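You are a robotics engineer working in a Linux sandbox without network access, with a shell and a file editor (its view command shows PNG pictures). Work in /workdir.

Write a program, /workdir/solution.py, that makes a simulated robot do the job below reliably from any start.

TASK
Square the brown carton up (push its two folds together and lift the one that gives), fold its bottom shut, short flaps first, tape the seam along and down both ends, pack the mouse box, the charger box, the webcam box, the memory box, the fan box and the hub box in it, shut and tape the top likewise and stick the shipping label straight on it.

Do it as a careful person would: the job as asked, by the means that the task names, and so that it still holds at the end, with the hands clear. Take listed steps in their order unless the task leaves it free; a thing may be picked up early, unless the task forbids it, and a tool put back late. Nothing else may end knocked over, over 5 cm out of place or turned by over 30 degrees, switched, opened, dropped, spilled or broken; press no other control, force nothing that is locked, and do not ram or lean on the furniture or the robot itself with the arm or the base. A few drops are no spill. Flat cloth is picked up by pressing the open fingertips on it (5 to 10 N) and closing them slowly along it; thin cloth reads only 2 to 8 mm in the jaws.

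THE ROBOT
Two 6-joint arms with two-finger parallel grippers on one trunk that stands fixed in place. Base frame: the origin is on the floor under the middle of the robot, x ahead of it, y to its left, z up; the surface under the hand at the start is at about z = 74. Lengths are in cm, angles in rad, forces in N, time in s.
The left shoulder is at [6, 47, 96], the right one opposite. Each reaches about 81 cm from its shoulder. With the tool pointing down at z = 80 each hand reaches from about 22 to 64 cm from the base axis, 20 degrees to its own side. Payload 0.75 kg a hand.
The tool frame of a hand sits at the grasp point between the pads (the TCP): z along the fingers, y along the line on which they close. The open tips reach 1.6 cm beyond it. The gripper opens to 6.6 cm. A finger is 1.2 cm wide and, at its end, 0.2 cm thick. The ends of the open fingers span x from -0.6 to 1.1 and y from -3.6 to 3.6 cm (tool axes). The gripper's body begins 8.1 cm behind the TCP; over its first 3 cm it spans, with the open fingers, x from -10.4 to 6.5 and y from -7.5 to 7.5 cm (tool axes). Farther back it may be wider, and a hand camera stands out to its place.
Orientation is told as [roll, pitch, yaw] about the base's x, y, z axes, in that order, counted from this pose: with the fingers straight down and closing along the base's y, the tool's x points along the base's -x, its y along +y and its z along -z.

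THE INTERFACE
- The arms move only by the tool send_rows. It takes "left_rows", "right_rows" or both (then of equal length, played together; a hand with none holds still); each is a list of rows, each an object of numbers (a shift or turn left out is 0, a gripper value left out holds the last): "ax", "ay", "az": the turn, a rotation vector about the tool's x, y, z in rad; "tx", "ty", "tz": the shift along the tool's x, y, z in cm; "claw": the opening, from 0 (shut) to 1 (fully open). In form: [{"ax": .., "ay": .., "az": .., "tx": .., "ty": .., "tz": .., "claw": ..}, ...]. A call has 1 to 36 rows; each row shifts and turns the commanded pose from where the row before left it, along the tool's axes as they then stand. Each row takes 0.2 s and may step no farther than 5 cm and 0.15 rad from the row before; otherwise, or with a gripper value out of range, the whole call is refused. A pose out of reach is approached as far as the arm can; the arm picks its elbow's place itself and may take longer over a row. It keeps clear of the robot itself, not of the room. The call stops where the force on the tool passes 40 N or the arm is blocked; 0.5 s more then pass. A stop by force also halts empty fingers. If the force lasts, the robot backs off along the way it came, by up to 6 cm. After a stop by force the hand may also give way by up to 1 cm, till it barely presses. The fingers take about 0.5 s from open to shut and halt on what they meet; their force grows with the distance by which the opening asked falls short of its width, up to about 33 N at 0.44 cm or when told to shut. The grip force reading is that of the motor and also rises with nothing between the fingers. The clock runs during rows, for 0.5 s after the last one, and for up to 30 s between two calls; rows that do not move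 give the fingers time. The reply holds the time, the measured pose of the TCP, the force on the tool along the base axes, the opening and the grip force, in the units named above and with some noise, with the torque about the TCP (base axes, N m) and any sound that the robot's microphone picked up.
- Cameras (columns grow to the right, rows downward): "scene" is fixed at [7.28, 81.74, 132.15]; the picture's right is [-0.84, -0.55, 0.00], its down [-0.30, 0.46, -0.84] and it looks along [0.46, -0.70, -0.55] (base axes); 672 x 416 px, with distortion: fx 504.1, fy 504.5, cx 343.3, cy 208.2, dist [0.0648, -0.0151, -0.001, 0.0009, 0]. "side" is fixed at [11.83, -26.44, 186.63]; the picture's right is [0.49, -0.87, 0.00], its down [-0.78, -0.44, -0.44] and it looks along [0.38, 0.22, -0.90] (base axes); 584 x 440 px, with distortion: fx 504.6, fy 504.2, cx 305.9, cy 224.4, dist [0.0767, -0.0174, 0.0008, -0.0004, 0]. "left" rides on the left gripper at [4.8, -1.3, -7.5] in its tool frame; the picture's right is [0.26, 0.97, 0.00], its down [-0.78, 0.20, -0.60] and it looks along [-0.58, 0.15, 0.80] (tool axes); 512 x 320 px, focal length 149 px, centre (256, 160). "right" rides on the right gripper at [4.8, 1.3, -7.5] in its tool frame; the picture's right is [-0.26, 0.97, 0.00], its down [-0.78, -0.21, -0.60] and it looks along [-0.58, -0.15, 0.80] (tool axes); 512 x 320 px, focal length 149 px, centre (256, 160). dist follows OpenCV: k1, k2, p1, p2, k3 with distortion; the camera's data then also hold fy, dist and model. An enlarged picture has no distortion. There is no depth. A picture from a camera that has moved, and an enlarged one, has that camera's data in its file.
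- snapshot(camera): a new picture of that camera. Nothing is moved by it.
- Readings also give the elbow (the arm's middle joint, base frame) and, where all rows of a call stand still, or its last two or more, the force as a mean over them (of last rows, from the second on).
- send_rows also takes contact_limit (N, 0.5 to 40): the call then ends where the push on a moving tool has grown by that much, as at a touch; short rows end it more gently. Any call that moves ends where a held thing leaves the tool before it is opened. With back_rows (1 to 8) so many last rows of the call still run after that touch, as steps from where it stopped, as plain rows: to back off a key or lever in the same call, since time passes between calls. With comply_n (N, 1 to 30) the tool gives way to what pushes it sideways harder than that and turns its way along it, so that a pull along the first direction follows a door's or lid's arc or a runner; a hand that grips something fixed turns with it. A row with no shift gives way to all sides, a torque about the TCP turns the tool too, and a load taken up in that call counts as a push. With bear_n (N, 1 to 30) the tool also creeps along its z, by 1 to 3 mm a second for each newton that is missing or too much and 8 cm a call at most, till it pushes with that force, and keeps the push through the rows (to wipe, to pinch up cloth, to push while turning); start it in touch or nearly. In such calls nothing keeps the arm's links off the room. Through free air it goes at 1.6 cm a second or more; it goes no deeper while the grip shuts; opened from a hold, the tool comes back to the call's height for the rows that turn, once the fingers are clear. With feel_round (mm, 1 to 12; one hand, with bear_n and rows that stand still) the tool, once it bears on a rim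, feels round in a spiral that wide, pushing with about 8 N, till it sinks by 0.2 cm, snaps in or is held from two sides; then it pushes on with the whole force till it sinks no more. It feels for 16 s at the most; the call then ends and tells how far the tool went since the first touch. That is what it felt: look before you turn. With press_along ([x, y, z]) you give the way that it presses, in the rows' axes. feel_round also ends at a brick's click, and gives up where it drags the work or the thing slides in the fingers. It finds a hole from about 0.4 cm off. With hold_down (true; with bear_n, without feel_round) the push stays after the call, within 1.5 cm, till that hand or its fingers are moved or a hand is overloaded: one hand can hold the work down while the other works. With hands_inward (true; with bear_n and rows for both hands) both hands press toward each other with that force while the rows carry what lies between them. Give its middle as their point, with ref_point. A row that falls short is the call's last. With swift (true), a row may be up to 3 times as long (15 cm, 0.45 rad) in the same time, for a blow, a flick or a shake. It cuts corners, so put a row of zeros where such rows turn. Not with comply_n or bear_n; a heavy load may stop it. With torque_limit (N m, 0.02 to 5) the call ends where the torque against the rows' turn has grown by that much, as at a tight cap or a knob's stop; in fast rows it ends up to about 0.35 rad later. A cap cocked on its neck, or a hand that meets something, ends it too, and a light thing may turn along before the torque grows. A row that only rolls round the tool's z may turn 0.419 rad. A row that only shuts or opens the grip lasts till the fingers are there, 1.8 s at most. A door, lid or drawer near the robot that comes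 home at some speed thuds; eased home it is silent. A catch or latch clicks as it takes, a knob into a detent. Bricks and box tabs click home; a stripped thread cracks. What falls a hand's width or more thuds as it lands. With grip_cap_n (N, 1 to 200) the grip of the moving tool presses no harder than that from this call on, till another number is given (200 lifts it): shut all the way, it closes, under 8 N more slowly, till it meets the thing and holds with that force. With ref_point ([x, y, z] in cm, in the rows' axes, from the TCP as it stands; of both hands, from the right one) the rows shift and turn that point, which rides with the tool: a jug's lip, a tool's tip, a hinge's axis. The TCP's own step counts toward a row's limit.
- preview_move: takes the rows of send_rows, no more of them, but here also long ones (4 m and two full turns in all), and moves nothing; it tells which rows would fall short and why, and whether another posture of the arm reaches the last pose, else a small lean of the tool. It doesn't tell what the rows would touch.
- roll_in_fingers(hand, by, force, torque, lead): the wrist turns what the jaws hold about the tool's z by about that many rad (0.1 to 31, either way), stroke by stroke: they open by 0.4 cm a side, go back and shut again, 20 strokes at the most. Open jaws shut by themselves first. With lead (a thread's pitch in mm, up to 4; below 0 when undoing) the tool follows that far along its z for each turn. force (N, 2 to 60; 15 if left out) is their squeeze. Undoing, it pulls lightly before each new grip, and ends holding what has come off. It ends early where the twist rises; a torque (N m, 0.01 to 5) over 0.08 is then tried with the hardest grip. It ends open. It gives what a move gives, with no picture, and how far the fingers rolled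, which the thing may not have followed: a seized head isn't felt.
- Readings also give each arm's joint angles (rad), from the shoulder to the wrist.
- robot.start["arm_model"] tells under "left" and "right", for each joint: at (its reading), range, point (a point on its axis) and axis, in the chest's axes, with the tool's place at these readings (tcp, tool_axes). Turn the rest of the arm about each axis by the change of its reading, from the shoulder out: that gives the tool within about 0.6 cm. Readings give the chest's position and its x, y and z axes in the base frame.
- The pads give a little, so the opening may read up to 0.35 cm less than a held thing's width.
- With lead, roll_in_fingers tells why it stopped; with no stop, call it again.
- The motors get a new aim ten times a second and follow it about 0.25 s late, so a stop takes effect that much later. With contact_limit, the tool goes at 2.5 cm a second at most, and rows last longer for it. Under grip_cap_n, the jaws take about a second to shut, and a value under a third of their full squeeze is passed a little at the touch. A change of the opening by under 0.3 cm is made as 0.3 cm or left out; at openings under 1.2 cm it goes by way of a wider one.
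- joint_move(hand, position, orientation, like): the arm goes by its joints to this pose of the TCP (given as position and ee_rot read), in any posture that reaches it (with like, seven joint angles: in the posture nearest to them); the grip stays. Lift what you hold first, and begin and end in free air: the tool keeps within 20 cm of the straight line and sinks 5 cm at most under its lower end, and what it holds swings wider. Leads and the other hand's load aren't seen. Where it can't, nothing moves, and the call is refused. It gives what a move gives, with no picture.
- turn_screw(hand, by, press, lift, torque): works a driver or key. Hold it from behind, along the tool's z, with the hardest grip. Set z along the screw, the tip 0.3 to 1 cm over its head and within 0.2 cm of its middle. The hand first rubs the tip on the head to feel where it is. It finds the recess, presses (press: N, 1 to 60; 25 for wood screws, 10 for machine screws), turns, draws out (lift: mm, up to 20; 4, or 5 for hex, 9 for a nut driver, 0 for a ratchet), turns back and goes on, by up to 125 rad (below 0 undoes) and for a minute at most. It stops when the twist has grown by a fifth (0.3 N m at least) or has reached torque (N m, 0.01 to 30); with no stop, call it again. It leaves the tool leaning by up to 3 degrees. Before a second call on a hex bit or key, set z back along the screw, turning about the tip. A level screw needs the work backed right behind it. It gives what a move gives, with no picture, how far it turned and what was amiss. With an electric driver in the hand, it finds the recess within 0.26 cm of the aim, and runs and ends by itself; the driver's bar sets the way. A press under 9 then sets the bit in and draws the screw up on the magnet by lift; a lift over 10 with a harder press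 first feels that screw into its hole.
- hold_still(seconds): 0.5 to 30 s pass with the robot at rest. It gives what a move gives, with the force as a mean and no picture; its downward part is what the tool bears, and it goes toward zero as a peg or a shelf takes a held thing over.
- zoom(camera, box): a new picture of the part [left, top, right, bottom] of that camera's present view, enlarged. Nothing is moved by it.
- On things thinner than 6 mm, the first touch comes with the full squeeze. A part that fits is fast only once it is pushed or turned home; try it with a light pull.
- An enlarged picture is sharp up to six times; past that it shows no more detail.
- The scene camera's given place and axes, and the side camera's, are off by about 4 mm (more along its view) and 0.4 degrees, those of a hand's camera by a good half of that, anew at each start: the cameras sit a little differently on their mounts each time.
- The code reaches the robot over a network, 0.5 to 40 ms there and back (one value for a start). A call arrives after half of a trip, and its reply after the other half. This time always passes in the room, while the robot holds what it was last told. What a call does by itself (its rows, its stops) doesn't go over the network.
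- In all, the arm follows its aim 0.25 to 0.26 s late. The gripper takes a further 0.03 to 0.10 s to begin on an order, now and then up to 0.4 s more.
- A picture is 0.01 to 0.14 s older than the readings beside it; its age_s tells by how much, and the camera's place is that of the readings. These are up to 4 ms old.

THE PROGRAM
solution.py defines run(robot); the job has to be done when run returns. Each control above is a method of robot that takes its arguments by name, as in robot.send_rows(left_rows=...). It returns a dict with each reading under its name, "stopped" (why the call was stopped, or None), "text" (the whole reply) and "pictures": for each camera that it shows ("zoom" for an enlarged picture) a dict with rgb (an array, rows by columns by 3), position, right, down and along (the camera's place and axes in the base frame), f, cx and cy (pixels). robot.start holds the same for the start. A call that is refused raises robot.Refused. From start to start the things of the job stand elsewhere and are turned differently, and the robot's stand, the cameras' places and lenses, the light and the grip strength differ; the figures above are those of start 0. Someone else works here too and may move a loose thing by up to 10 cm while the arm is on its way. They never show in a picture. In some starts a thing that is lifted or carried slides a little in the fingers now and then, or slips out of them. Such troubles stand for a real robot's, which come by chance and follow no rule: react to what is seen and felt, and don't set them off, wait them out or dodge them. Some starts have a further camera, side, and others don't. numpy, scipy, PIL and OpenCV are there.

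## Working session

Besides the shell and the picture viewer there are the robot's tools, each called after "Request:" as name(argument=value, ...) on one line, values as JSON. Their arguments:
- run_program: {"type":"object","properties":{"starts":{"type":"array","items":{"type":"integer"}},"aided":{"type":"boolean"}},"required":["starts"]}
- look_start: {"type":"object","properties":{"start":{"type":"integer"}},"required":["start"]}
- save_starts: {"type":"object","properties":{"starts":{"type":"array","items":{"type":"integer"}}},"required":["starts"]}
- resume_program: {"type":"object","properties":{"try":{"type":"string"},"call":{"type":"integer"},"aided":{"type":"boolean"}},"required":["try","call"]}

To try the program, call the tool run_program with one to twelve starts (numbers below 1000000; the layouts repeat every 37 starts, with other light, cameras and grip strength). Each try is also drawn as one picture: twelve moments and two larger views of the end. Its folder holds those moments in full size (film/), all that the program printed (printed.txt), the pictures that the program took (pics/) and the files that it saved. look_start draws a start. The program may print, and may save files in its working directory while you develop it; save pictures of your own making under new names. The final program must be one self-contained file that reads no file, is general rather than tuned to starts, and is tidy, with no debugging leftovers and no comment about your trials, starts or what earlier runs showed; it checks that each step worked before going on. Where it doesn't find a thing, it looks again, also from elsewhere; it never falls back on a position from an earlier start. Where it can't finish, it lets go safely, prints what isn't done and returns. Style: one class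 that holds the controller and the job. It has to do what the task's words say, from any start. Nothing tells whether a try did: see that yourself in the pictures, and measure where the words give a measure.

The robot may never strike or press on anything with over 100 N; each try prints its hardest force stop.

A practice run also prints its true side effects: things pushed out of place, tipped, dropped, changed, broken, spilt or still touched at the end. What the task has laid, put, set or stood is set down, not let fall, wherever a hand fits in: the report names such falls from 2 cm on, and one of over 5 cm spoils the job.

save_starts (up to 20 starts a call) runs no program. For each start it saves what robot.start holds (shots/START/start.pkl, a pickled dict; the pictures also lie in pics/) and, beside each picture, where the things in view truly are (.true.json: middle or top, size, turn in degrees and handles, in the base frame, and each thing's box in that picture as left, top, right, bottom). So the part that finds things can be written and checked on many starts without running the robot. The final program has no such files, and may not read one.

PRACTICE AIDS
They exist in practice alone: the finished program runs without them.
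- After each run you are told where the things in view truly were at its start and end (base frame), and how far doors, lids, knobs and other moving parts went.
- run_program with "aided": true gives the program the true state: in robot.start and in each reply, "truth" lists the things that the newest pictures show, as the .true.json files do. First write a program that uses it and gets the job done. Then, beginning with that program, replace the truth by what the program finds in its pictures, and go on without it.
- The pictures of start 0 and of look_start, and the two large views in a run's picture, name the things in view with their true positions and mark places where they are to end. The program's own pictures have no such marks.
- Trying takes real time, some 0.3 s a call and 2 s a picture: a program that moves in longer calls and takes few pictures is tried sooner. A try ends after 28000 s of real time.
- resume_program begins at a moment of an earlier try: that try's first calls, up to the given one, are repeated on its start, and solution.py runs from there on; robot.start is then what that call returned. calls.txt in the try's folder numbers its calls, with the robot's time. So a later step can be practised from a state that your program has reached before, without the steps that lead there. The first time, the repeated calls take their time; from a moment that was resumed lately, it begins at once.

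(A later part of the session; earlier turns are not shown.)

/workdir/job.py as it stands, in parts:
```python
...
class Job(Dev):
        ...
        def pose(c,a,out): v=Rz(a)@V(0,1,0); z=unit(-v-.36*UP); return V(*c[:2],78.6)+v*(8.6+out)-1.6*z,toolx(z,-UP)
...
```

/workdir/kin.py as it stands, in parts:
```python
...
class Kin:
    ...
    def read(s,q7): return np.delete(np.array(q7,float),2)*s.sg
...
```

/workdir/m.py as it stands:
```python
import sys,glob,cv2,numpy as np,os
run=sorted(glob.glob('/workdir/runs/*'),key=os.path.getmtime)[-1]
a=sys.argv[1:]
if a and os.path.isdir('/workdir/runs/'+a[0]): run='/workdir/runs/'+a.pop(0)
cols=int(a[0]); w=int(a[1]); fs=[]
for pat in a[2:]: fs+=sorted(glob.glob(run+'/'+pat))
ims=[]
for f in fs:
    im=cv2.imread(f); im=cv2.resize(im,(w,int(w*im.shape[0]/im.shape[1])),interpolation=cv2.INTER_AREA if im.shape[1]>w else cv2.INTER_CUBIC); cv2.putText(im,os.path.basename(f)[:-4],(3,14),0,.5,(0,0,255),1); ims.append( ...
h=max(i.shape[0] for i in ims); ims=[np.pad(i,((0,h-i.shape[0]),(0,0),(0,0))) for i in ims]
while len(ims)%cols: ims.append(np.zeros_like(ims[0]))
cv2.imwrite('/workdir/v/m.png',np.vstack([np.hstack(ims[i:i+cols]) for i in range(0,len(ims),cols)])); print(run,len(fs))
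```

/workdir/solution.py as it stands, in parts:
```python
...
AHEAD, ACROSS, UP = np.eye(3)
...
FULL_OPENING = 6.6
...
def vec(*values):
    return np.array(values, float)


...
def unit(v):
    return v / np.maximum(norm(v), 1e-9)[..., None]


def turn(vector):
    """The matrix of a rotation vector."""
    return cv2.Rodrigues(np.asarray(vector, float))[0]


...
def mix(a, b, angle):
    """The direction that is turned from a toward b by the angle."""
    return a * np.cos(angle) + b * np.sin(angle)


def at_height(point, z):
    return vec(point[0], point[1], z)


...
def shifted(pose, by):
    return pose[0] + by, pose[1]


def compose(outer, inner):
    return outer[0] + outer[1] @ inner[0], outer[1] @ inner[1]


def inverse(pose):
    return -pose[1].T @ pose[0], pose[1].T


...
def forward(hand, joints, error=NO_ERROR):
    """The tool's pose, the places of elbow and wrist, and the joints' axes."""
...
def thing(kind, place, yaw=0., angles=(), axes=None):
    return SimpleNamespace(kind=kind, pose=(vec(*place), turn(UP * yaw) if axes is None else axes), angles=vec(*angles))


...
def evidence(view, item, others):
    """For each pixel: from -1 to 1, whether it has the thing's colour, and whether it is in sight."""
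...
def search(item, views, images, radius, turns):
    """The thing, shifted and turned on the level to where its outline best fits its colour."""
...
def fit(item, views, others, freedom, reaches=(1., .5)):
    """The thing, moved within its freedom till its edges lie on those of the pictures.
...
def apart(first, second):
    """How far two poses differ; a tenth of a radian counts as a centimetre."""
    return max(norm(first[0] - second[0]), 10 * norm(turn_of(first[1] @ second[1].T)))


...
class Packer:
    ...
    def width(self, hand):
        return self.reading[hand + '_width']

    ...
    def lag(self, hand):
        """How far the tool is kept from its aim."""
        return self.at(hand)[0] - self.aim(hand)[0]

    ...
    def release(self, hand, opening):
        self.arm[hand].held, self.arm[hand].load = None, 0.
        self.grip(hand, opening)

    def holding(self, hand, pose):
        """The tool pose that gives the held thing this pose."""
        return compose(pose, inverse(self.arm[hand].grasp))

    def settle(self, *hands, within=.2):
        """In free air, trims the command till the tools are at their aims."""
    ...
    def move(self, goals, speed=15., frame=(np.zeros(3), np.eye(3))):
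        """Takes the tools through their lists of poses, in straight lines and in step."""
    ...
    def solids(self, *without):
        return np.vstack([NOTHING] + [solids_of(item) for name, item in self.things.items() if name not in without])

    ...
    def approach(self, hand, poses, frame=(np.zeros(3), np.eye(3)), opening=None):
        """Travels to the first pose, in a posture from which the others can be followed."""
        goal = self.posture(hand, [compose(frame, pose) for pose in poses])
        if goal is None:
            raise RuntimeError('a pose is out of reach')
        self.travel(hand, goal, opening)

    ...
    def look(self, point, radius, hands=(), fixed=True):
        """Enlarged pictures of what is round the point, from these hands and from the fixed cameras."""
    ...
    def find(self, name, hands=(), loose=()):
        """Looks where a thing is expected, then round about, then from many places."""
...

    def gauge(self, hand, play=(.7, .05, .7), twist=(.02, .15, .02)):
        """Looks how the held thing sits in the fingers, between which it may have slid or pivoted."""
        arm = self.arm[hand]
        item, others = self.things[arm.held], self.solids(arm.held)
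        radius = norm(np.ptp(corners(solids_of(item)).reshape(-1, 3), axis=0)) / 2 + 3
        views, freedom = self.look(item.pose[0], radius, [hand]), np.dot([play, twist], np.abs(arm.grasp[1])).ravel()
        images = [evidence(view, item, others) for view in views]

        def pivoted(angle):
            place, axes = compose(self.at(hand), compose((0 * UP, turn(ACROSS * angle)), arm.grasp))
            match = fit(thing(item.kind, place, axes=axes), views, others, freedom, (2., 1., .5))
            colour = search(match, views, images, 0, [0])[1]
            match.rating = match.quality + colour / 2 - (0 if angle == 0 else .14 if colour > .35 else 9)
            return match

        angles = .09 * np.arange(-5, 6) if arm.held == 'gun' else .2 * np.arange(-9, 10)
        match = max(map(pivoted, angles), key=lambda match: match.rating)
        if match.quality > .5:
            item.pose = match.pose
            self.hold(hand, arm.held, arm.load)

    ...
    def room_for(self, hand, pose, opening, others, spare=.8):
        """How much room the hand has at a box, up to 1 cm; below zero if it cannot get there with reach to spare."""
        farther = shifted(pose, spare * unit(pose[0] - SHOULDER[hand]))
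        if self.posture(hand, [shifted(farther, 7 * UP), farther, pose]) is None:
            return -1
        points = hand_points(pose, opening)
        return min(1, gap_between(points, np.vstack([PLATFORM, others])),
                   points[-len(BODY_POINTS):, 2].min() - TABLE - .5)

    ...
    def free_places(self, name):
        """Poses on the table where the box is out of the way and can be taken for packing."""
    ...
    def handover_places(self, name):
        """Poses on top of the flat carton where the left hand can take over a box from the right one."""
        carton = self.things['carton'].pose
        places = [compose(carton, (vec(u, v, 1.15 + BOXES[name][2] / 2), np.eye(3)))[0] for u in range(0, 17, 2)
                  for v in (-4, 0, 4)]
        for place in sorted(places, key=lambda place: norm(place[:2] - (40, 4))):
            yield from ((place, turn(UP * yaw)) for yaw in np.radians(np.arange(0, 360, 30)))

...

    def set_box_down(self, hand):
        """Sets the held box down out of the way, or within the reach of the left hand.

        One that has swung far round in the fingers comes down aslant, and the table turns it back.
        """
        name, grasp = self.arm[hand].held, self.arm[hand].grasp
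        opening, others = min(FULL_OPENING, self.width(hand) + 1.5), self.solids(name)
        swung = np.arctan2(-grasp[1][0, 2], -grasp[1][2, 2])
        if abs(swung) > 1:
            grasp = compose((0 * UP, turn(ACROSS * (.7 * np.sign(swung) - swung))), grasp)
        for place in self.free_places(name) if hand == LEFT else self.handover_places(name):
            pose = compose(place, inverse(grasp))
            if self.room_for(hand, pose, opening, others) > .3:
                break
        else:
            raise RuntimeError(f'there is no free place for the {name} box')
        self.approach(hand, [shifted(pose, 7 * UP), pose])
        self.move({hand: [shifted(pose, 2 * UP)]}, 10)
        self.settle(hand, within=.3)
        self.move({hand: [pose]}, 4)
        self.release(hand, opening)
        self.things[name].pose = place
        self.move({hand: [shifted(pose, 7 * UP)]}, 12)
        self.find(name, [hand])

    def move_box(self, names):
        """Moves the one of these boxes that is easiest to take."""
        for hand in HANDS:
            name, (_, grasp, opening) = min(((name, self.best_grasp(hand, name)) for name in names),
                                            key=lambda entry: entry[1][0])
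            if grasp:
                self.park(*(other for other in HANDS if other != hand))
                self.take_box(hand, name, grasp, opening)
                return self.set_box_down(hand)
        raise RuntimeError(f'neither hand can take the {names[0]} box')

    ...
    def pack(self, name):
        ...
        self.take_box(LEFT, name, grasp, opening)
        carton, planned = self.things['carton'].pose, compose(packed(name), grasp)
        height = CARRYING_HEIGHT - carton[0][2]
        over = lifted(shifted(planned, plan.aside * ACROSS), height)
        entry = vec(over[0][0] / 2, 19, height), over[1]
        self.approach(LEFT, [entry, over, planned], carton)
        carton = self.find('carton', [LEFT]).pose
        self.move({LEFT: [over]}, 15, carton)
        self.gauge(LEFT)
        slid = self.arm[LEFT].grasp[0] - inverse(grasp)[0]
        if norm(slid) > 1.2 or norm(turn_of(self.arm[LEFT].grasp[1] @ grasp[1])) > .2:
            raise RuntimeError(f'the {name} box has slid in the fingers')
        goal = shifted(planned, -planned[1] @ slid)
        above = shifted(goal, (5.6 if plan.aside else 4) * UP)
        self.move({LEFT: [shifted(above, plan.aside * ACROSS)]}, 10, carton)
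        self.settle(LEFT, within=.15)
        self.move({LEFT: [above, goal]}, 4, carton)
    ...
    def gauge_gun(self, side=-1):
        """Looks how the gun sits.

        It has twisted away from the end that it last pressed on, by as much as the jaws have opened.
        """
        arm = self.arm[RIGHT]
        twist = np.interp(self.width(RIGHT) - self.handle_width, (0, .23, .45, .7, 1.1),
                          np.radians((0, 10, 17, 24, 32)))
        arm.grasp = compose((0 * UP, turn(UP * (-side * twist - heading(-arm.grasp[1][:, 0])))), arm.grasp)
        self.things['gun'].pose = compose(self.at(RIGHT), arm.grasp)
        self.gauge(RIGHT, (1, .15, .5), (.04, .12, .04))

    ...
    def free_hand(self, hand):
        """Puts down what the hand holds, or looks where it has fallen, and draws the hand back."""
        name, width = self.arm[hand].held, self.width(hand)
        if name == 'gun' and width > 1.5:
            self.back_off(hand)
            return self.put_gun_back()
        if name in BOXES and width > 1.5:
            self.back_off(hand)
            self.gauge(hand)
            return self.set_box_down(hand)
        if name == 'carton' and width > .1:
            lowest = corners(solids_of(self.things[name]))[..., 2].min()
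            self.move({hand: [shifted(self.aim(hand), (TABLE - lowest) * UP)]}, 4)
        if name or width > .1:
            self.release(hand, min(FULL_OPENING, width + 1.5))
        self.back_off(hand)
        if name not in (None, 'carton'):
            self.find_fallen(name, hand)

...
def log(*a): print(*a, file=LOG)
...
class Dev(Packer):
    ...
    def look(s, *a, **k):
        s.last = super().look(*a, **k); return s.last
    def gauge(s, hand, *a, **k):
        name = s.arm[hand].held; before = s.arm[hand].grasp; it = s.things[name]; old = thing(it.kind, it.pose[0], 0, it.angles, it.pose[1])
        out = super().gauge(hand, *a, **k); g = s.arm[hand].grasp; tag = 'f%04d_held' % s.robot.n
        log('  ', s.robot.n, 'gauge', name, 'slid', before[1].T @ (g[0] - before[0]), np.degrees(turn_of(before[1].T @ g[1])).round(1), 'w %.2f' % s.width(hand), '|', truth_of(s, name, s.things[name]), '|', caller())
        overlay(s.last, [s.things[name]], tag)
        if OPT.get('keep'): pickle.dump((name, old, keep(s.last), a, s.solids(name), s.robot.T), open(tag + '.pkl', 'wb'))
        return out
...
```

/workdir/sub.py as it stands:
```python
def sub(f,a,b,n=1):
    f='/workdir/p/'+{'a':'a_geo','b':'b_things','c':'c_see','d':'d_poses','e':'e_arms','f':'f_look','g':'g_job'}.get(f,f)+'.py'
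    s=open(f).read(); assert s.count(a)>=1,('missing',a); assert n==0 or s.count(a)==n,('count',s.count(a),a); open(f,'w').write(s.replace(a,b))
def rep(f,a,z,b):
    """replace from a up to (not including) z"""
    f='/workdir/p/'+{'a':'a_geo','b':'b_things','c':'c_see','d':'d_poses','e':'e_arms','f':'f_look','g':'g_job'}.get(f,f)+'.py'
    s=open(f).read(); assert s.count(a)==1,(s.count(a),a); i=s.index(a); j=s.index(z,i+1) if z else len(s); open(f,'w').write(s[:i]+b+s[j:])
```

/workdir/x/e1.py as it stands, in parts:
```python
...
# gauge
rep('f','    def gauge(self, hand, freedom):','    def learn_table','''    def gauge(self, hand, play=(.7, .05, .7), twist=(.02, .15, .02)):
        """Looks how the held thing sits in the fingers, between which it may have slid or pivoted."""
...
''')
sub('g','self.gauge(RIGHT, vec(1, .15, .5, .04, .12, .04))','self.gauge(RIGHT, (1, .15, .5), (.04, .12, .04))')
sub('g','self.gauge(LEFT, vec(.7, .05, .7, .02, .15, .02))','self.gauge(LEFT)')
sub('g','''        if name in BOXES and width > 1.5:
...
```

```bash
cd /workdir && ./build && cat > x/piv3.py <<'E'
import pickle,glob,sys,time
from solution import *
np.set_printoptions(precision=2,suppress=True,linewidth=200)
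def load(f):
    name,item,views,a,others,T=pickle.load(open(f,'rb'))
    for v in views:
        v.rgb=cv2.imdecode(v.rgb,1); v.shades=np.log(v.rgb.astype('f4')+30)
    return name,item,views,a,others,T
n=0; E=[]; t0=time.time()
for f in sorted(sum((glob.glob('runs/%s/f*_held.pkl'%g) for g in sys.argv[2:]),[])):
    name,item,views,a,others,T=load(f)
    if name=='gun': continue
    if sys.argv[1]=='noside': views=[v for v in views if v.camera!='side']
    hv=[v for v in views if v.joints is not None]
    if not hv: continue
    hv=hv[0]; tool=compose(hv.pose,inverse(compose(inverse(forward(hv.camera,hv.joints)[0]),hv.told)))
    grasp=compose(inverse(tool),item.pose); images=[evidence(v,item,others) for v in views]
    out=[]
    for ang in .2*np.arange(-9,10):
        pl,ax=compose(tool,compose((0*UP,turn(ACROSS*ang)),grasp))
        m=fit(thing(item.kind,pl,axes=ax),views,others,vec(.7,.05,.7,.02,.15,.02),(2.,1.,.5)); m.c=search(m,views,images,0,[0])[1]
        m.rating=m.quality+m.c/2-(0 if ang==0 else .14 if m.c>.35 else 9); m.ang=ang; m.tilt=np.degrees(np.arccos(abs(m.pose[1][2,2]))); out.append(m)
    key=name+' box'
    if key not in T: continue
    t=T[key]; b=max(out,key=lambda m:m.rating); z=out[9]; tt=t.get('tilt',0) or 0; tt=min(tt,180-tt)
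    n+=1; E.append((abs(z.tilt-tt),abs(b.tilt-tt),z.quality,z.c))
    if apart(b.pose,z.pose)>.4 or abs(b.tilt-tt)>4 or z.quality<.65: print(f[5:-9],name,'T',tt,'| zero q%.2f c%.2f t%.0f'%(z.quality,z.c,z.tilt),'| best %.2f q%.2f c%.2f t%.0f'%(b.ang,b.quality,b.c,b.tilt),'apart %.1f gain %.2f'%(apart(b.pose,z.pose),b.rating-z.rating),'err',b.pose[0]-t['centre'],flush=True)
E=np.array(E); print(n,np.percentile(E,(0,5,50,90,100),axis=0).T,time.time()-t0)
E
(./px piv3 side '099_*' > /tmp/a.txt & ./px piv3 noside '099_*' > /tmp/b.txt; wait); cat /tmp/a.txt /tmp/b.txt
```

```text
099_start208/f0471 fan T 38 | zero q0.91 c0.26 t26 | best 0.40 q1.00 c0.75 t39 apart 4.5 gain 0.19 err [-0.3   0.25 -0.24]
099_start231/f0424 hub T 90 | zero q0.77 c0.17 t25 | best 0.00 q0.77 c0.17 t25 apart 0.0 gain 0.00 err [-2.26  2.4   3.44]
099_start250/f0522 memory T 26 | zero q0.88 c0.61 t26 | best 0.20 q1.00 c0.77 t26 apart 1.3 gain 0.06 err [ 0.34 -0.42 -0.1 ]
59 [[ 0.02  0.05  0.4   1.   64.85]
 [ 0.02  0.05  0.36  0.95 64.85]
 [ 0.77  0.88  1.    1.    1.  ]
 [ 0.17  0.33  0.68  0.81  0.84]] 29.04654049873352
099_start208/f0471 fan T 38 | zero q0.91 c0.26 t26 | best 0.40 q1.00 c0.75 t39 apart 4.5 gain 0.19 err [-0.3   0.25 -0.24]
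099_start231/f0424 hub T 90 | zero q0.77 c0.15 t25 | best 0.00 q0.77 c0.15 t25 apart 0.0 gain 0.00 err [-2.26  2.4   3.44]
099_start250/f0522 memory T 26 | zero q0.90 c0.48 t26 | best 0.20 q1.00 c0.70 t26 apart 1.2 gain 0.07 err [ 0.36 -0.39 -0.09]
59 [[ 0.01  0.04  0.4   0.95 64.85]
 [ 0.01  0.04  0.37  0.86 64.85]
 [ 0.77  0.9   1.    1.    1.  ]
 [ 0.15  0.29  0.66  0.78  0.82]] 25.23687243461609
```

```bash
cd /workdir && cat > x/piv4.py <<'E'
exec(open('x/piv3.py').read().split('n=0')[0])
name,item,views,a,others,T=load('runs/099_start231/f0424_held.pkl')
hv=[v for v in views if v.joints is not None][0]; tool=compose(hv.pose,inverse(compose(inverse(forward(hv.camera,hv.joints)[0]),hv.told)))
grasp=compose(inverse(tool),item.pose); images=[evidence(v,item,others) for v in views]
print(grasp, compose(inverse(tool),(vec(*T['hub box']['centre']),np.eye(3)))[0], T['hub box'])
for ang in .2*np.arange(-9,10):
    pl,ax=compose(tool,compose((0*UP,turn(ACROSS*ang)),grasp))
    m=fit(thing(item.kind,pl,axes=ax),views,others,vec(.7,.05,.7,.02,.15,.02),(2.,1.,.5)); m.c=search(m,views,images,0,[0])[1]
    print('%.1f q%.2f c%.2f'%(ang,m.quality,m.c),m.pose[0]-T['hub box']['centre'],'%.0f'%np.degrees(np.arccos(abs(m.pose[1][2,2]))))
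E
./px piv4; python3 m.py 099_start231 1 1400 f0424_held.jpg
```

```text
(array([ 1.99, -0.39,  0.97]), array([[ 1.,  0.,  0.],
       [ 0., -1., -0.],
       [ 0.,  0., -1.]])) [-0.86  0.19  5.13] {'name': 'hub box', 'centre': [45.2, 9.9, 88.5], 'size': [3.6, 7.4, 2.4], 'yaw': 2.0, 'tilt': 90, 'foot_top_z': [84.4, 92.6]}
-1.8 q0.89 c-0.08 [-2.11 -0.09  3.14] 79
-1.6 q0.83 c0.12 [-1.72  0.09  2.38] 87
-1.4 q0.94 c0.17 [-1.73 -0.03  2.36] 87
-1.2 q0.82 c0.09 [-1.64  0.25  2.21] 68
-1.0 q0.79 c0.04 [-1.7   0.78  2.22] 61
-0.8 q0.77 c0.07 [-1.68  1.19  2.14] 54
-0.6 q0.70 c0.14 [-1.84  1.84  2.52] 40
-0.4 q0.72 c0.13 [-1.94  1.99  2.67] 31
-0.2 q0.72 c0.08 [-2.31  2.79  3.54] 30
0.0 q0.77 c0.17 [-2.26  2.4   3.44] 25
0.2 q0.74 c0.19 [-2.35  2.34  3.64] 26
0.4 q0.69 c0.01 [-2.66  3.21  4.27] 35
0.6 q0.88 c0.09 [-2.79  2.77  4.53] 42
0.8 q0.78 c0.01 [-2.94  3.    4.87] 55
1.0 q0.85 c0.00 [-3.14  2.14  5.29] 56
1.2 q0.89 c0.34 [-3.34  1.85  5.69] 66
1.4 q0.99 c0.18 [-3.35  1.56  5.77] 74
1.6 q0.90 c0.01 [-3.53  1.66  6.11] 86
1.8 q1.00 c0.03 [-3.52  0.56  6.08] 79
/workdir/runs/099_start231 1
```

View /workdir/v/m.png

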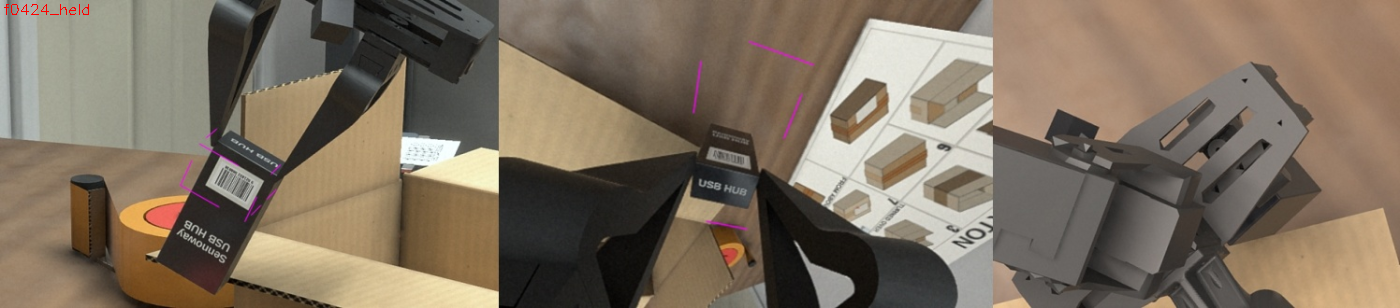

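```bash
cd /workdir && python3 - <<'E'
s=open('x/piv3.py').read()
s=s.replace("for ang in .2*np.arange(-9,10):","for sag,ang in itertools.product((0,1.5,3),.25*np.arange(-7,8)):").replace("(0*UP,turn(ACROSS*ang))","(sag*UP,turn(ACROSS*ang))").replace("0 if ang==0 else","0 if ang==0==sag else").replace("z=out[9]","z=out[7]").replace("m.ang=ang","m.ang=ang+10*sag")
open('x/piv3.py','w').write(s)
E
(./px piv3 side '099_*' '098_*' > /tmp/a.txt & ./px piv3 noside '099_*' '098_*' > /tmp/b.txt; wait); cat /tmp/a.txt /tmp/b.txt
```

```text
098_start213/f0576 mouse T 1 | zero q0.77 c0.42 t9 | best 15.00 q0.97 c0.79 t1 apart 1.7 gain 0.24 err [ 0.35  0.09 -0.05]
099_start208/f0471 fan T 38 | zero q0.91 c0.26 t26 | best 0.50 q1.00 c0.75 t39 apart 4.5 gain 0.19 err [-0.3   0.25 -0.24]
099_start231/f0424 hub T 90 | zero q0.77 c0.17 t25 | best 16.25 q0.87 c0.36 t74 apart 13.5 gain 0.05 err [-2.91  2.02  4.78]
099_start250/f0522 memory T 26 | zero q0.88 c0.61 t26 | best 0.25 q1.00 c0.77 t26 apart 1.3 gain 0.06 err [ 0.34 -0.42 -0.1 ]
113 [[ 0.01  0.05  0.43  0.98 64.85]
 [ 0.01  0.05  0.4   0.9  16.06]
 [ 0.77  0.91  0.99  1.    1.  ]
 [ 0.17  0.36  0.71  0.8   0.84]] 116.40153336524963
098_start213/f0576 mouse T 1 | zero q0.77 c0.41 t9 | best 15.00 q0.97 c0.78 t1 apart 1.7 gain 0.25 err [ 0.35  0.07 -0.06]
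099_start208/f0471 fan T 38 | zero q0.91 c0.26 t26 | best 0.50 q1.00 c0.75 t39 apart 4.5 gain 0.19 err [-0.3   0.25 -0.24]
099_start231/f0424 hub T 90 | zero q0.77 c0.15 t25 | best 16.25 q0.87 c0.36 t74 apart 13.5 gain 0.06 err [-2.91  2.02  4.78]
099_start250/f0522 memory T 26 | zero q0.90 c0.48 t26 | best 0.25 q1.00 c0.71 t26 apart 1.3 gain 0.08 err [ 0.35 -0.39 -0.09]
113 [[ 0.01  0.05  0.39  0.89 64.85]
 [ 0.01  0.05  0.37  0.84 16.06]
 [ 0.77  0.92  1.    1.    1.  ]
 [ 0.15  0.34  0.68  0.8   0.82]] 104.38268613815308
```

```bash
cd /workdir && sed -i 's/^for ang in .2\*np.arange(-9,10):/for sag,ang in itertools.product((1.5,3),(-1.75,-1.5,-1.25,1.25)):/; s/(0\*UP,turn(ACROSS\*ang))/(sag*UP,turn(ACROSS*ang))/' x/piv4.py && cat >> x/piv4.py <<'E'
    print('   ',[round(search(m,[v],[i],0,[0])[1],2) for v,i in zip(views,images)])
print([v.camera for v in views],[i.shape for i in images])
cv2.imwrite('v/m.png',np.hstack([cv2.resize((np.clip(i,-1,1)*120+128).astype('u1'),(450,340)) for i in images]))
E
./px piv4; grep -n "^def search" -A32 p/c_see.py;  grep -n "^def evidence" -A24 p/c_see.py
```

```text
(array([ 1.99, -0.39,  0.97]), array([[ 1.,  0.,  0.],
       [ 0., -1., -0.],
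       [ 0.,  0., -1.]])) [-0.86  0.19  5.13] {'name': 'hub box', 'centre': [45.2, 9.9, 88.5], 'size': [3.6, 7.4, 2.4], 'yaw': 2.0, 'tilt': 90, 'foot_top_z': [84.4, 92.6]}
-1.8 q0.76 c0.05 [-1.37 -0.7   1.57] 81
    [np.float64(0.12), np.float64(-0.01), np.float64(-0.04)]
-1.5 q0.83 c0.06 [-1.27 -0.16  1.36] 89
    [np.float64(0.1), np.float64(-0.05), np.float64(0.13)]
-1.2 q0.84 c0.13 [-1.37  0.36  1.53] 74
    [np.float64(0.14), np.float64(0.05), np.float64(0.11)]
1.2 q0.87 c0.36 [-2.91  2.02  4.78] 74
    [np.float64(0.36), np.float64(0.24), np.float64(0.0)]
-1.8 q0.70 c0.17 [-0.63 -0.33 -0.01] 82
    [np.float64(0.19), np.float64(0.21), np.float64(-0.11)]
-1.5 q0.86 c0.20 [-0.55  0.02 -0.21] 89
    [np.float64(0.19), np.float64(0.14), np.float64(0.11)]
-1.2 q0.73 c0.22 [-0.55  0.57 -0.27] 67
    [np.float64(0.17), np.float64(0.16), np.float64(0.19)]
1.2 q0.80 c0.16 [-1.93  1.7   2.72] 77
    [np.float64(0.23), np.float64(0.05), np.float64(0.0)]
['scene', 'left', 'side'] [(416, 672, 2), (320, 512, 2), (443, 584, 2)]
122:def search(item, views, images, radius, turns):
123-    """The thing, shifted and turned on the level to where its outline best fits its colour."""
124-    _, edges, painted = shape(item.kind, item.angles)
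125-    edges = edges[::max(1, len(edges) // 120)]
126-    shifts = grid(0 * UP, radius, radius, max(.5, radius / 8)).reshape(-1, 3)
127-    score, seen = np.zeros((2, len(turns), len(shifts)))
128-    for view, image in zip(views, images):
129-        for i, angle in enumerate(turns):
130-            pose = item.pose[0], turn(UP * angle) @ item.pose[1]
131-            ends = edges @ pose[1].T + pose[0]
132-            aside = max(.55, radius / 8) * unit(np.cross(ends[:, 1] - ends[:, 0], ends[:, 0] - view.pose[0]))
133-            points = np.vstack([ends.mean(1) + aside, ends.mean(1) - aside])
134-            inside = crossed(view.pose[0], points, placed(painted, pose), 9)
135-            rim = np.tile(inside[:len(ends)] != inside[len(ends):], 2)
136-            if rim.any():
137-                values = sample(image, project(view, points[rim] + shifts[:, None]))
138-                score[i] += values[..., 0] @ (2. * inside[rim] - 1) / rim.sum()
139-                seen[i] += values[..., 1].mean(1)
140-    score /= seen + .3
141-    i, j = np.unravel_index(score.argmax(), score.shape)
142-    return thing(item.kind, item.pose[0] + shifts[j], 0, item.angles, turn(UP * turns[i]) @ item.pose[1]), score[i, j]
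143-
144-
145-def world_edges(item):
146-    return shape(item.kind, item.angles)[1] @ item.pose[1].T + item.pose[0]
147-
148-
149-def edge_marks(view, ends, solids, reach):
150-    """Across each edge that is in sight: where, in cm from it, the picture has edges, and how clear they are."""
151-    eye = view.pose[0]
152-    probes = np.linspace(ends[:, 0], ends[:, 1], 7, axis=1)[:, 1:-1]
153-    pixels = project(view, probes)
154-    scale = view.focal / np.maximum((ends.mean(1) - eye) @ view.pose[1][:, 2], 1)
88:def evidence(view, item, others):
89-    """For each pixel: from -1 to 1, whether it has the thing's colour, and whether it is in sight."""
90-    channels, sight = balanced(view), ~shadow(view, view.hidden)
91-    eye, points = view.pose[0], lattice(solids_of(item), 4)
92-    like = likeness(channels, COLOUR_OF.get(item.kind, item.kind)) * sight
93-    if item.kind in BOXES:
94-        sticker = np.ones((int(2.6 * view.focal / norm(item.pose[0] - eye)) + 1,) * 2, 'u1')
95-        enclosed = cv2.morphologyEx(like, cv2.MORPH_CLOSE, sticker)
96-        like = np.maximum(like, np.minimum(likeness(channels, 'white'), enclosed))
97-    in_line, in_front = (crossings(eye, points, others, reach).any(1) for reach in (9, 1 - 1 / norm(points - eye)))
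98-    covered = shadow(view, others[in_front | ~in_line])
99-    return np.dstack([np.where(covered, -.5, 2 * like - 1) * sight, sight]).astype('f4')
100-
101-
102-def grid(middle, half_x, half_y, step):
103-    x, y = (np.arange(-(half // step), half // step + 1) * step for half in (half_x, half_y))
104-    return middle + np.dstack(np.meshgrid(x, y)) @ np.eye(3)[:2]
105-
106-
107-def spots(item, views, images, half_x, half_y):
108-    """The places round the thing's own where there is a patch of its colour and size."""
109-    painted = placed(shape(item.kind, item.angles)[2], item.pose)
110-    ends = corners(painted).reshape(-1, 3)
111-    middle, size = ends.mean(0), np.sqrt(np.ptp(ends[:, :2], axis=0).prod()) / 2.5
112-    points = grid(middle, half_x + size, half_y + size, 1.)Traceback (most recent call last):
  File "/workdir/x/piv4.py", line 12, in <module>
    cv2.imwrite('v/m.png',np.hstack([cv2.resize((np.clip(i,-1,1)*120+128).astype('u1'),(450,340)) for i in images]))
    ~~~~~~~~~~~^^^^^^^^^^^^^^^^^^^^^^^^^^^^^^^^^^^^^^^^^^^^^^^^^^^^^^^^^^^^^^^^^^^^^^^^^^^^^^^^^^^^^^^^^^^^^^^^^^^^^
cv2.error: OpenCV(4.12.0) /io/opencv/modules/imgcodecs/src/loadsave.cpp:1058: error: (-215:Assertion failed) image.channels() == 1 || image.channels() == 3 || image.channels() == 4 in function 'imwrite_'
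```

View /workdir/v/m.png

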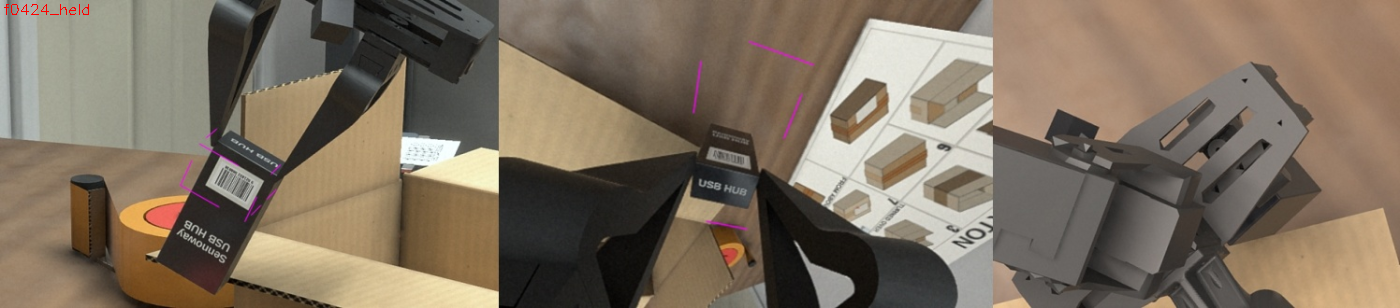

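```bash
cd /workdir && cat > x/e2.py <<'E'
from sub import *
sub('f','def gauge(self, hand, play=(.7, .05, .7), twist=(.02, .15, .02)):','def gauge(self, hand, freedom):')
sub('f','views, freedom = self.look(item.pose[0], radius, [hand]), np.dot([play, twist], np.abs(arm.grasp[1])).ravel()','views = self.look(item.pose[0], radius, [hand])')
sub('f','''        angles = .09 * np.arange(-5, 6) if arm.held == 'gun' else .2 * np.arange(-9, 10)
        match = max(map(pivoted, angles), key''','''        match = max(map(pivoted, .09 * np.arange(-5, 6)), key''')
sub('g','self.gauge(RIGHT, (1, .15, .5), (.04, .12, .04))','self.gauge(RIGHT, vec(1, .15, .5, .04, .12, .04))')
sub('g','self.gauge(LEFT)','self.gauge(LEFT, vec(.7, .05, .7, .02, .15, .02))')
sub('g','''            self.gauge(hand)
''','')
rep('g','    def set_box_down','    def move_box','''    def set_box_down(self, hand):
        """Sets the held box down out of the way, or within the reach of the left hand."""
        name = self.arm[hand].held
        opening, others = min(FULL_OPENING, self.width(hand) + 1.5), self.solids(name)
        for place in self.free_places(name) if hand == LEFT else self.handover_places(name):
            pose = self.holding(hand, place)
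            if self.room_for(hand, pose, opening, others) > .3:
                break
        else:
            raise RuntimeError(f'there is no free place for the {name} box')
        self.approach(hand, [shifted(pose, 8 * UP), pose])
        self.lower_box(hand, pose)
        self.release(hand, opening)
        self.things[name].pose = place
        self.move({hand: [shifted(pose, 7 * UP)]}, 12)
        self.find(name, [hand])

    def lower_box(self, hand, pose):
        """One that has swung down in the fingers touches early, and is laid over on the end that it touches with."""
        for rise in range(7, 1, -1):
            self.move({hand: [shifted(pose, rise * UP)]}, 6)
            if self.lag(hand)[2] > .8:
                back = -np.copysign(1, self.arm[hand].grasp[0][0]) * unit(at_height(pose[1][:, 0], 0))
                arc = [shifted(pose, rise * mix(UP, back, angle)) for angle in (.3, .6, .9)]
                return self.move({hand: arc + [pose]}, 3)
        self.settle(hand, within=.3)
        self.move({hand: [pose]}, 4)

''')
sub('g','''[shifted(farther, 7 * UP), farther, pose]''','''[shifted(farther, 8 * UP), farther, pose]''')
E
PYTHONPATH=. python3 x/e2.py && ./build state=/workdir/runs/099_start231/e429.pkl from=8 to=10 pre=rec film=431 rad=16 && tail -1 solution.py
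```

```text
OPT = {'state': '/workdir/runs/099_start231/e429.pkl', 'from': 8, 'to': 10, 'pre': 'rec', 'film': 431, 'rad': 16}
```

Request:
resume_program(try="099_start231", call=429, aided=true)

```text
start 231: the program ran to its end; ended at 979 s after 532 calls; force stops 1, the hardest at 40 N; side effects: none; picture: runs/104_start231/film.png
truly, at the start (base frame, cm): brown carton middle [41.0, 15.2, 74.2], turned -82.0 degrees; mouse box middle [39.3, 37.2, 75.9], turned 123.0 degrees; brown carton inside top [36.5, 14.7, 82.3], turned -82.0 degrees; charger box middle [37.7, 55.3, 75.7], turned -169.0 degrees; webcam box middle [62.6, 10.3, 76.3], turned -96.0 degrees; memory box middle [67.7, 36.6, 75.0], turned -47.0 degrees; fan box middle [51.8, 38.1, 75.2], turned -90.0 degrees; hub box middle [54.6, 57.9, 75.2], turned 49.0 degrees; shipping label middle [47.3, -32.7, 81.5], turned -85.0 degrees; brown carton back bottom flap middle [34.0, -1.8, 75.1], turned to 0.0 degrees (shut 90.0, open 0.0); brown carton back wall middle [43.1, -0.6, 75.1], turned to 178.0 degrees (shut 90.0, open 0.0); brown carton front bottom flap middle [31.9, 14.0, 74.2], turned to 0.0 degrees (shut 90.0, open 0.0); brown carton left bottom flap middle [31.9, 17.1, 74.8], turned to 0.0 degrees (shut 90.0, open 0.0); brown carton left wall middle [40.6, 18.2, 74.8], turned to 2.0 degrees (shut 90.0, open 0.0); brown carton back top flap middle [52.1, 0.6, 75.1], turned to 0.0 degrees (shut 90.0, open 0.0); brown carton front top flap middle [50.0, 16.4, 74.2], turned to 0.0 degrees (shut 90.0, open 0.0)
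truly, at the end (base frame, cm): brown carton middle [30.1, -13.6, 79.2], turned 155.0 degrees; mouse box middle [41.5, 46.9, 75.9], turned 127.0 degrees; brown carton inside top [33.5, -6.2, 74.8], turned 155.0 degrees; charger box middle [37.7, 55.3, 75.7], turned -169.0 degrees; webcam box middle [58.1, 64.6, 76.3], turned -121.0 degrees; memory box middle [44.6, 64.7, 75.0], turned -89.0 degrees; fan box middle [50.7, 56.9, 75.2], turned -91.0 degrees; hub box middle [39.8, -5.4, 75.9], turned -26.0 degrees; shipping label middle [47.3, -32.7, 81.5], turned -85.0 degrees; label feeder middle [49.9, -32.5, 77.7], turned -85.0 degrees; brown carton front top flap middle [28.3, -17.3, 84.4], turned to -88.6 degrees (shut 90.0, open 0.0)
truly, parts that move: brown carton back bottom flap turns from 90 (shut) to 0 (open) degrees: 0 at the start, -2.8 to 90.3 on the way, 90 at the end; brown carton back wall turns from 90 (shut) to 0 (open) degrees: 178 at the start, 45 to 178 on the way, 90.3 at the end; brown carton front bottom flap turns from 90 (shut) to 0 (open) degrees: 0 at the start, -0.2 to 90.3 on the way, 90.1 at the end; brown carton left bottom flap turns from 90 (shut) to 0 (open) degrees: 0 at the start, 0 to 141.6 on the way, 89.8 at the end; brown carton left wall turns from 90 (shut) to 0 (open) degrees: 2 at the start, 2 to 135 on the way, 89.7 at the end; brown carton back top flap turns from 90 (shut) to 0 (open) degrees: 0 at the start, -152.1 to 1.4 on the way, -81.9 at the end; brown carton front top flap turns from 90 (shut) to 0 (open) degrees: 0 at the start, -151.9 to 6.1 on the way, -88.6 at the end; brown carton left top flap turns from 90 (shut) to 0 (open) degrees: 0 at the start, 0 to 0.6 on the way, 0.5 at the end
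Trouble: a pose is out of reach
Trouble: a pose is out of reach
Trouble: a pose is out of reach
Trouble: a pose is out of reach
Trouble: a pose is out of reach
Trouble: a pose is out of reach
Not done: pack the fan box
```

```bash
cd /workdir && cut -c1-190 runs/104_start231/log.txt | head -36; python3 m.py 104_start231 3 530 $(cd runs/104_start231; ls f*_film.jpg | head -15)
```

```text
RECOVER 429
    . 430 t672 l [41.3 10.2 87.3] lag[ 0.1 -0.3  0.9] F[ 5. -6. -3.] w3.48 back_off:2080 free_hand:2090 recover:2104
    . 431 t674 l [38.8 10.4 95.7] lag[-0.2 -0.2  0.9] F[-1.  0. -4.] w3.48 back_off:2080 free_hand:2090 recover:2104
    . 432 t679 l [57.2 52.3 84.7] lag[ 0.1 -0.1  0.5] F[2. 0. 3.] w3.48 travel:1108 approach:1119 set_box_down:1424
    . 434 t680 l [57.2 52.7 83.3] lag[0.1 0.2 0.2] F[2. 1. 2.] w3.48 lower_box:1434 set_box_down:1425 free_hand:2091
    . 435 t681 l [57.2 52.6 82.3] lag[0.1 0.2 0.1] F[2. 0. 1.] w3.48 lower_box:1434 set_box_down:1425 free_hand:2091
    . 436 t682 l [57.3 52.7 82. ] lag[0.2 0.3 0.9] F[ 0.  1. 12.] w3.48 lower_box:1434 set_box_down:1425 free_hand:2091
    . 437 t686 l [58.6 53.6 78.8] lag[1.5 1.2 2.6] F[-1.  1.  3.] w3.60 lower_box:1438 set_box_down:1425 free_hand:2091
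    . 438 t688 l [57.6 52.7 76.4] lag[0.5 0.2 0.2] F[-2.  1.  2.] w5.04 grip:969 release:977 set_box_down:1426
    . 439 t689 l [57.  52.6 83. ] lag[-0.1  0.1 -0.2] F[-1. -0. -2.] w5.04 set_box_down:1428 free_hand:2091 recover:2104
   442 spot hub hub [56.91 50.76 75.2 ] yaw 62.5 q1.00 c0.74 moved 3.4 | err [-0.39 -0.34 -1.6 ] 3.5 tilt 155 | set_box_down:1429 free_hand:2091 recover:2104
    . 443 t691 r [ 28.  -54.2 111.7] lag[-0.1 -0.2  0.3] F[-3.  1. -4.] w0.00 back_off:2080 free_hand:2097 recover:2104
    . 444 t693 r [ 27.9 -54.1 120.7] lag[-0.2 -0.1  0.3] F[-3.  1. -6.] w0.00 back_off:2080 free_hand:2097 recover:2104
    . 445 t698 l [ 28.1  54.1 106.6] lag[-0.1 -0.  -0. ] F[5. 1. 2.] w5.04 travel:1108 park:1123 recover:2105
    . 446 t699 r [ 28.2 -54.1 106.8] lag[-0.1 -0.1  0.2] F[ 5. -1.  3.] w0.00 travel:1108 park:1123 recover:2105
   449 MISS carton crate [37.09  9.34 79.2 ] yaw 6.4 [  0. -15.  -2. -91. -90.] q0.36 c0.01 moved 0.6 |   | recover:2108 recover:2239 <module>:1
   451 spot carton crate [33.29 -6.28 79.2 ] yaw -25.0 [  0.   1.  -0. -82. -88.] q0.93 c0.50 moved 16.2 |   | recover:2108 recover:2239 <module>:1
STEP 8 pack the hub box  call 451 t 700 real 256
    . 452 t713 l [55.9 48.6 83.7] lag[ 0.  -0.2  0. ] F[-7. -1.  2.] w5.42 travel:1108 approach:1119 hover:1225
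   455 spot hub hub [56.93 50.76 75.2 ] yaw 61.8 q1.00 c0.78 moved 0.0 |  | hover:1226 close_in:1234 take_box:1398
    . 456 t715 l [55.9 48.6 79.6] lag[-0.  -0.2 -0.1] F[1. 1. 2.] w5.42 close_in:1235 take_box:1398 pack:1475
    . 457 t716 l [55.9 49.  79.6] lag[ 0.   0.2 -0.1] F[5. 0. 0.] w5.42 settle:999 close_in:1236 take_box:1398
   460 spot hub hub [56.9  50.77 75.2 ] yaw 62.3 q1.00 c0.72 moved 0.0 |  | close_in:1237 take_box:1398 pack:1475
    . 461 t717 l [55.8 49.  76.3] lag[-0.1  0.2 -0.4] F[ 2. -0.  2.] w5.42 take_box:1401 pack:1475
    . 462 t719 l [55.7 49.1 76.3] lag[-0.2  0.3 -0.4] F[ 1. -0.  5.] w3.48 grip:969 take_box:1404 pack:1475
    . 463 t720 l [55.8 49.1 83.2] lag[-0.1  0.3 -0.5] F[-2.  0. -4.] w3.48 take_box:1412 pack:1475
    . 464 t723 l [43.5  9.9 92.8] lag[ 0.   0.  -0.2] F[ 7. -6. -0.] w3.48 travel:1108 approach:1119 pack:1480
   467 spot carton crate [33.23 -6.27 79.2 ] yaw -24.9 [  0.   1.  -0. -82. -88.] q0.95 c0.50 moved 0.1 | err [-0.3  -0.06  0.  ] 0.1 bab=90 bat=-82 baw=90 frb=90 frt=-89 leb=90 let=0 lew=90
    . 468 t726 l [38.  -7.3 93. ] lag[-0.1  0.1  0. ] F[-3.  7. -1.] w3.48 pack:1482
   471 gauge hub slid [ 0.17 -0.07 -0.31] [ 0.6  3.9 -1. ] w 3.48 | err [-0.38 -0.01 -0.09] -2.3 tilt 154 | pack:1483
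    . 472 t728 l [38.  -7.4 82.1] lag[-0.1 -0.1  0.2] F[ 1. -2.  1.] w3.48 pack:1489
    . 473 t729 l [38.  -7.3 81.6] lag[-0.1  0.  -0.3] F[ 2. -3.  2.] w3.48 settle:999 pack:1490
    . 474 t730 l [38.2 -7.2 82. ] lag[0.1 0.1 0.1] F[ 1. -2. -2.] w3.48 settle:999 pack:1490
    . 475 t730 l [38.  -7.5 81.8] lag[-0.1 -0.1 -0.1] F[ 4. -6. -1.] w3.48 settle:999 pack:1490
    . 476 t732 l [38.2 -7.4 77.8] lag[ 0.1 -0.  -0. ] F[-1.  2.  6.] w3.48 pack:1491
    . 477 t734 l [38.1 -7.3 77.2] lag[ 0.   0.  -0.7] F[ 3. -4.  4.] w4.42 grip:969 release:977 pack:1494
/workdir/runs/104_start231 15
```

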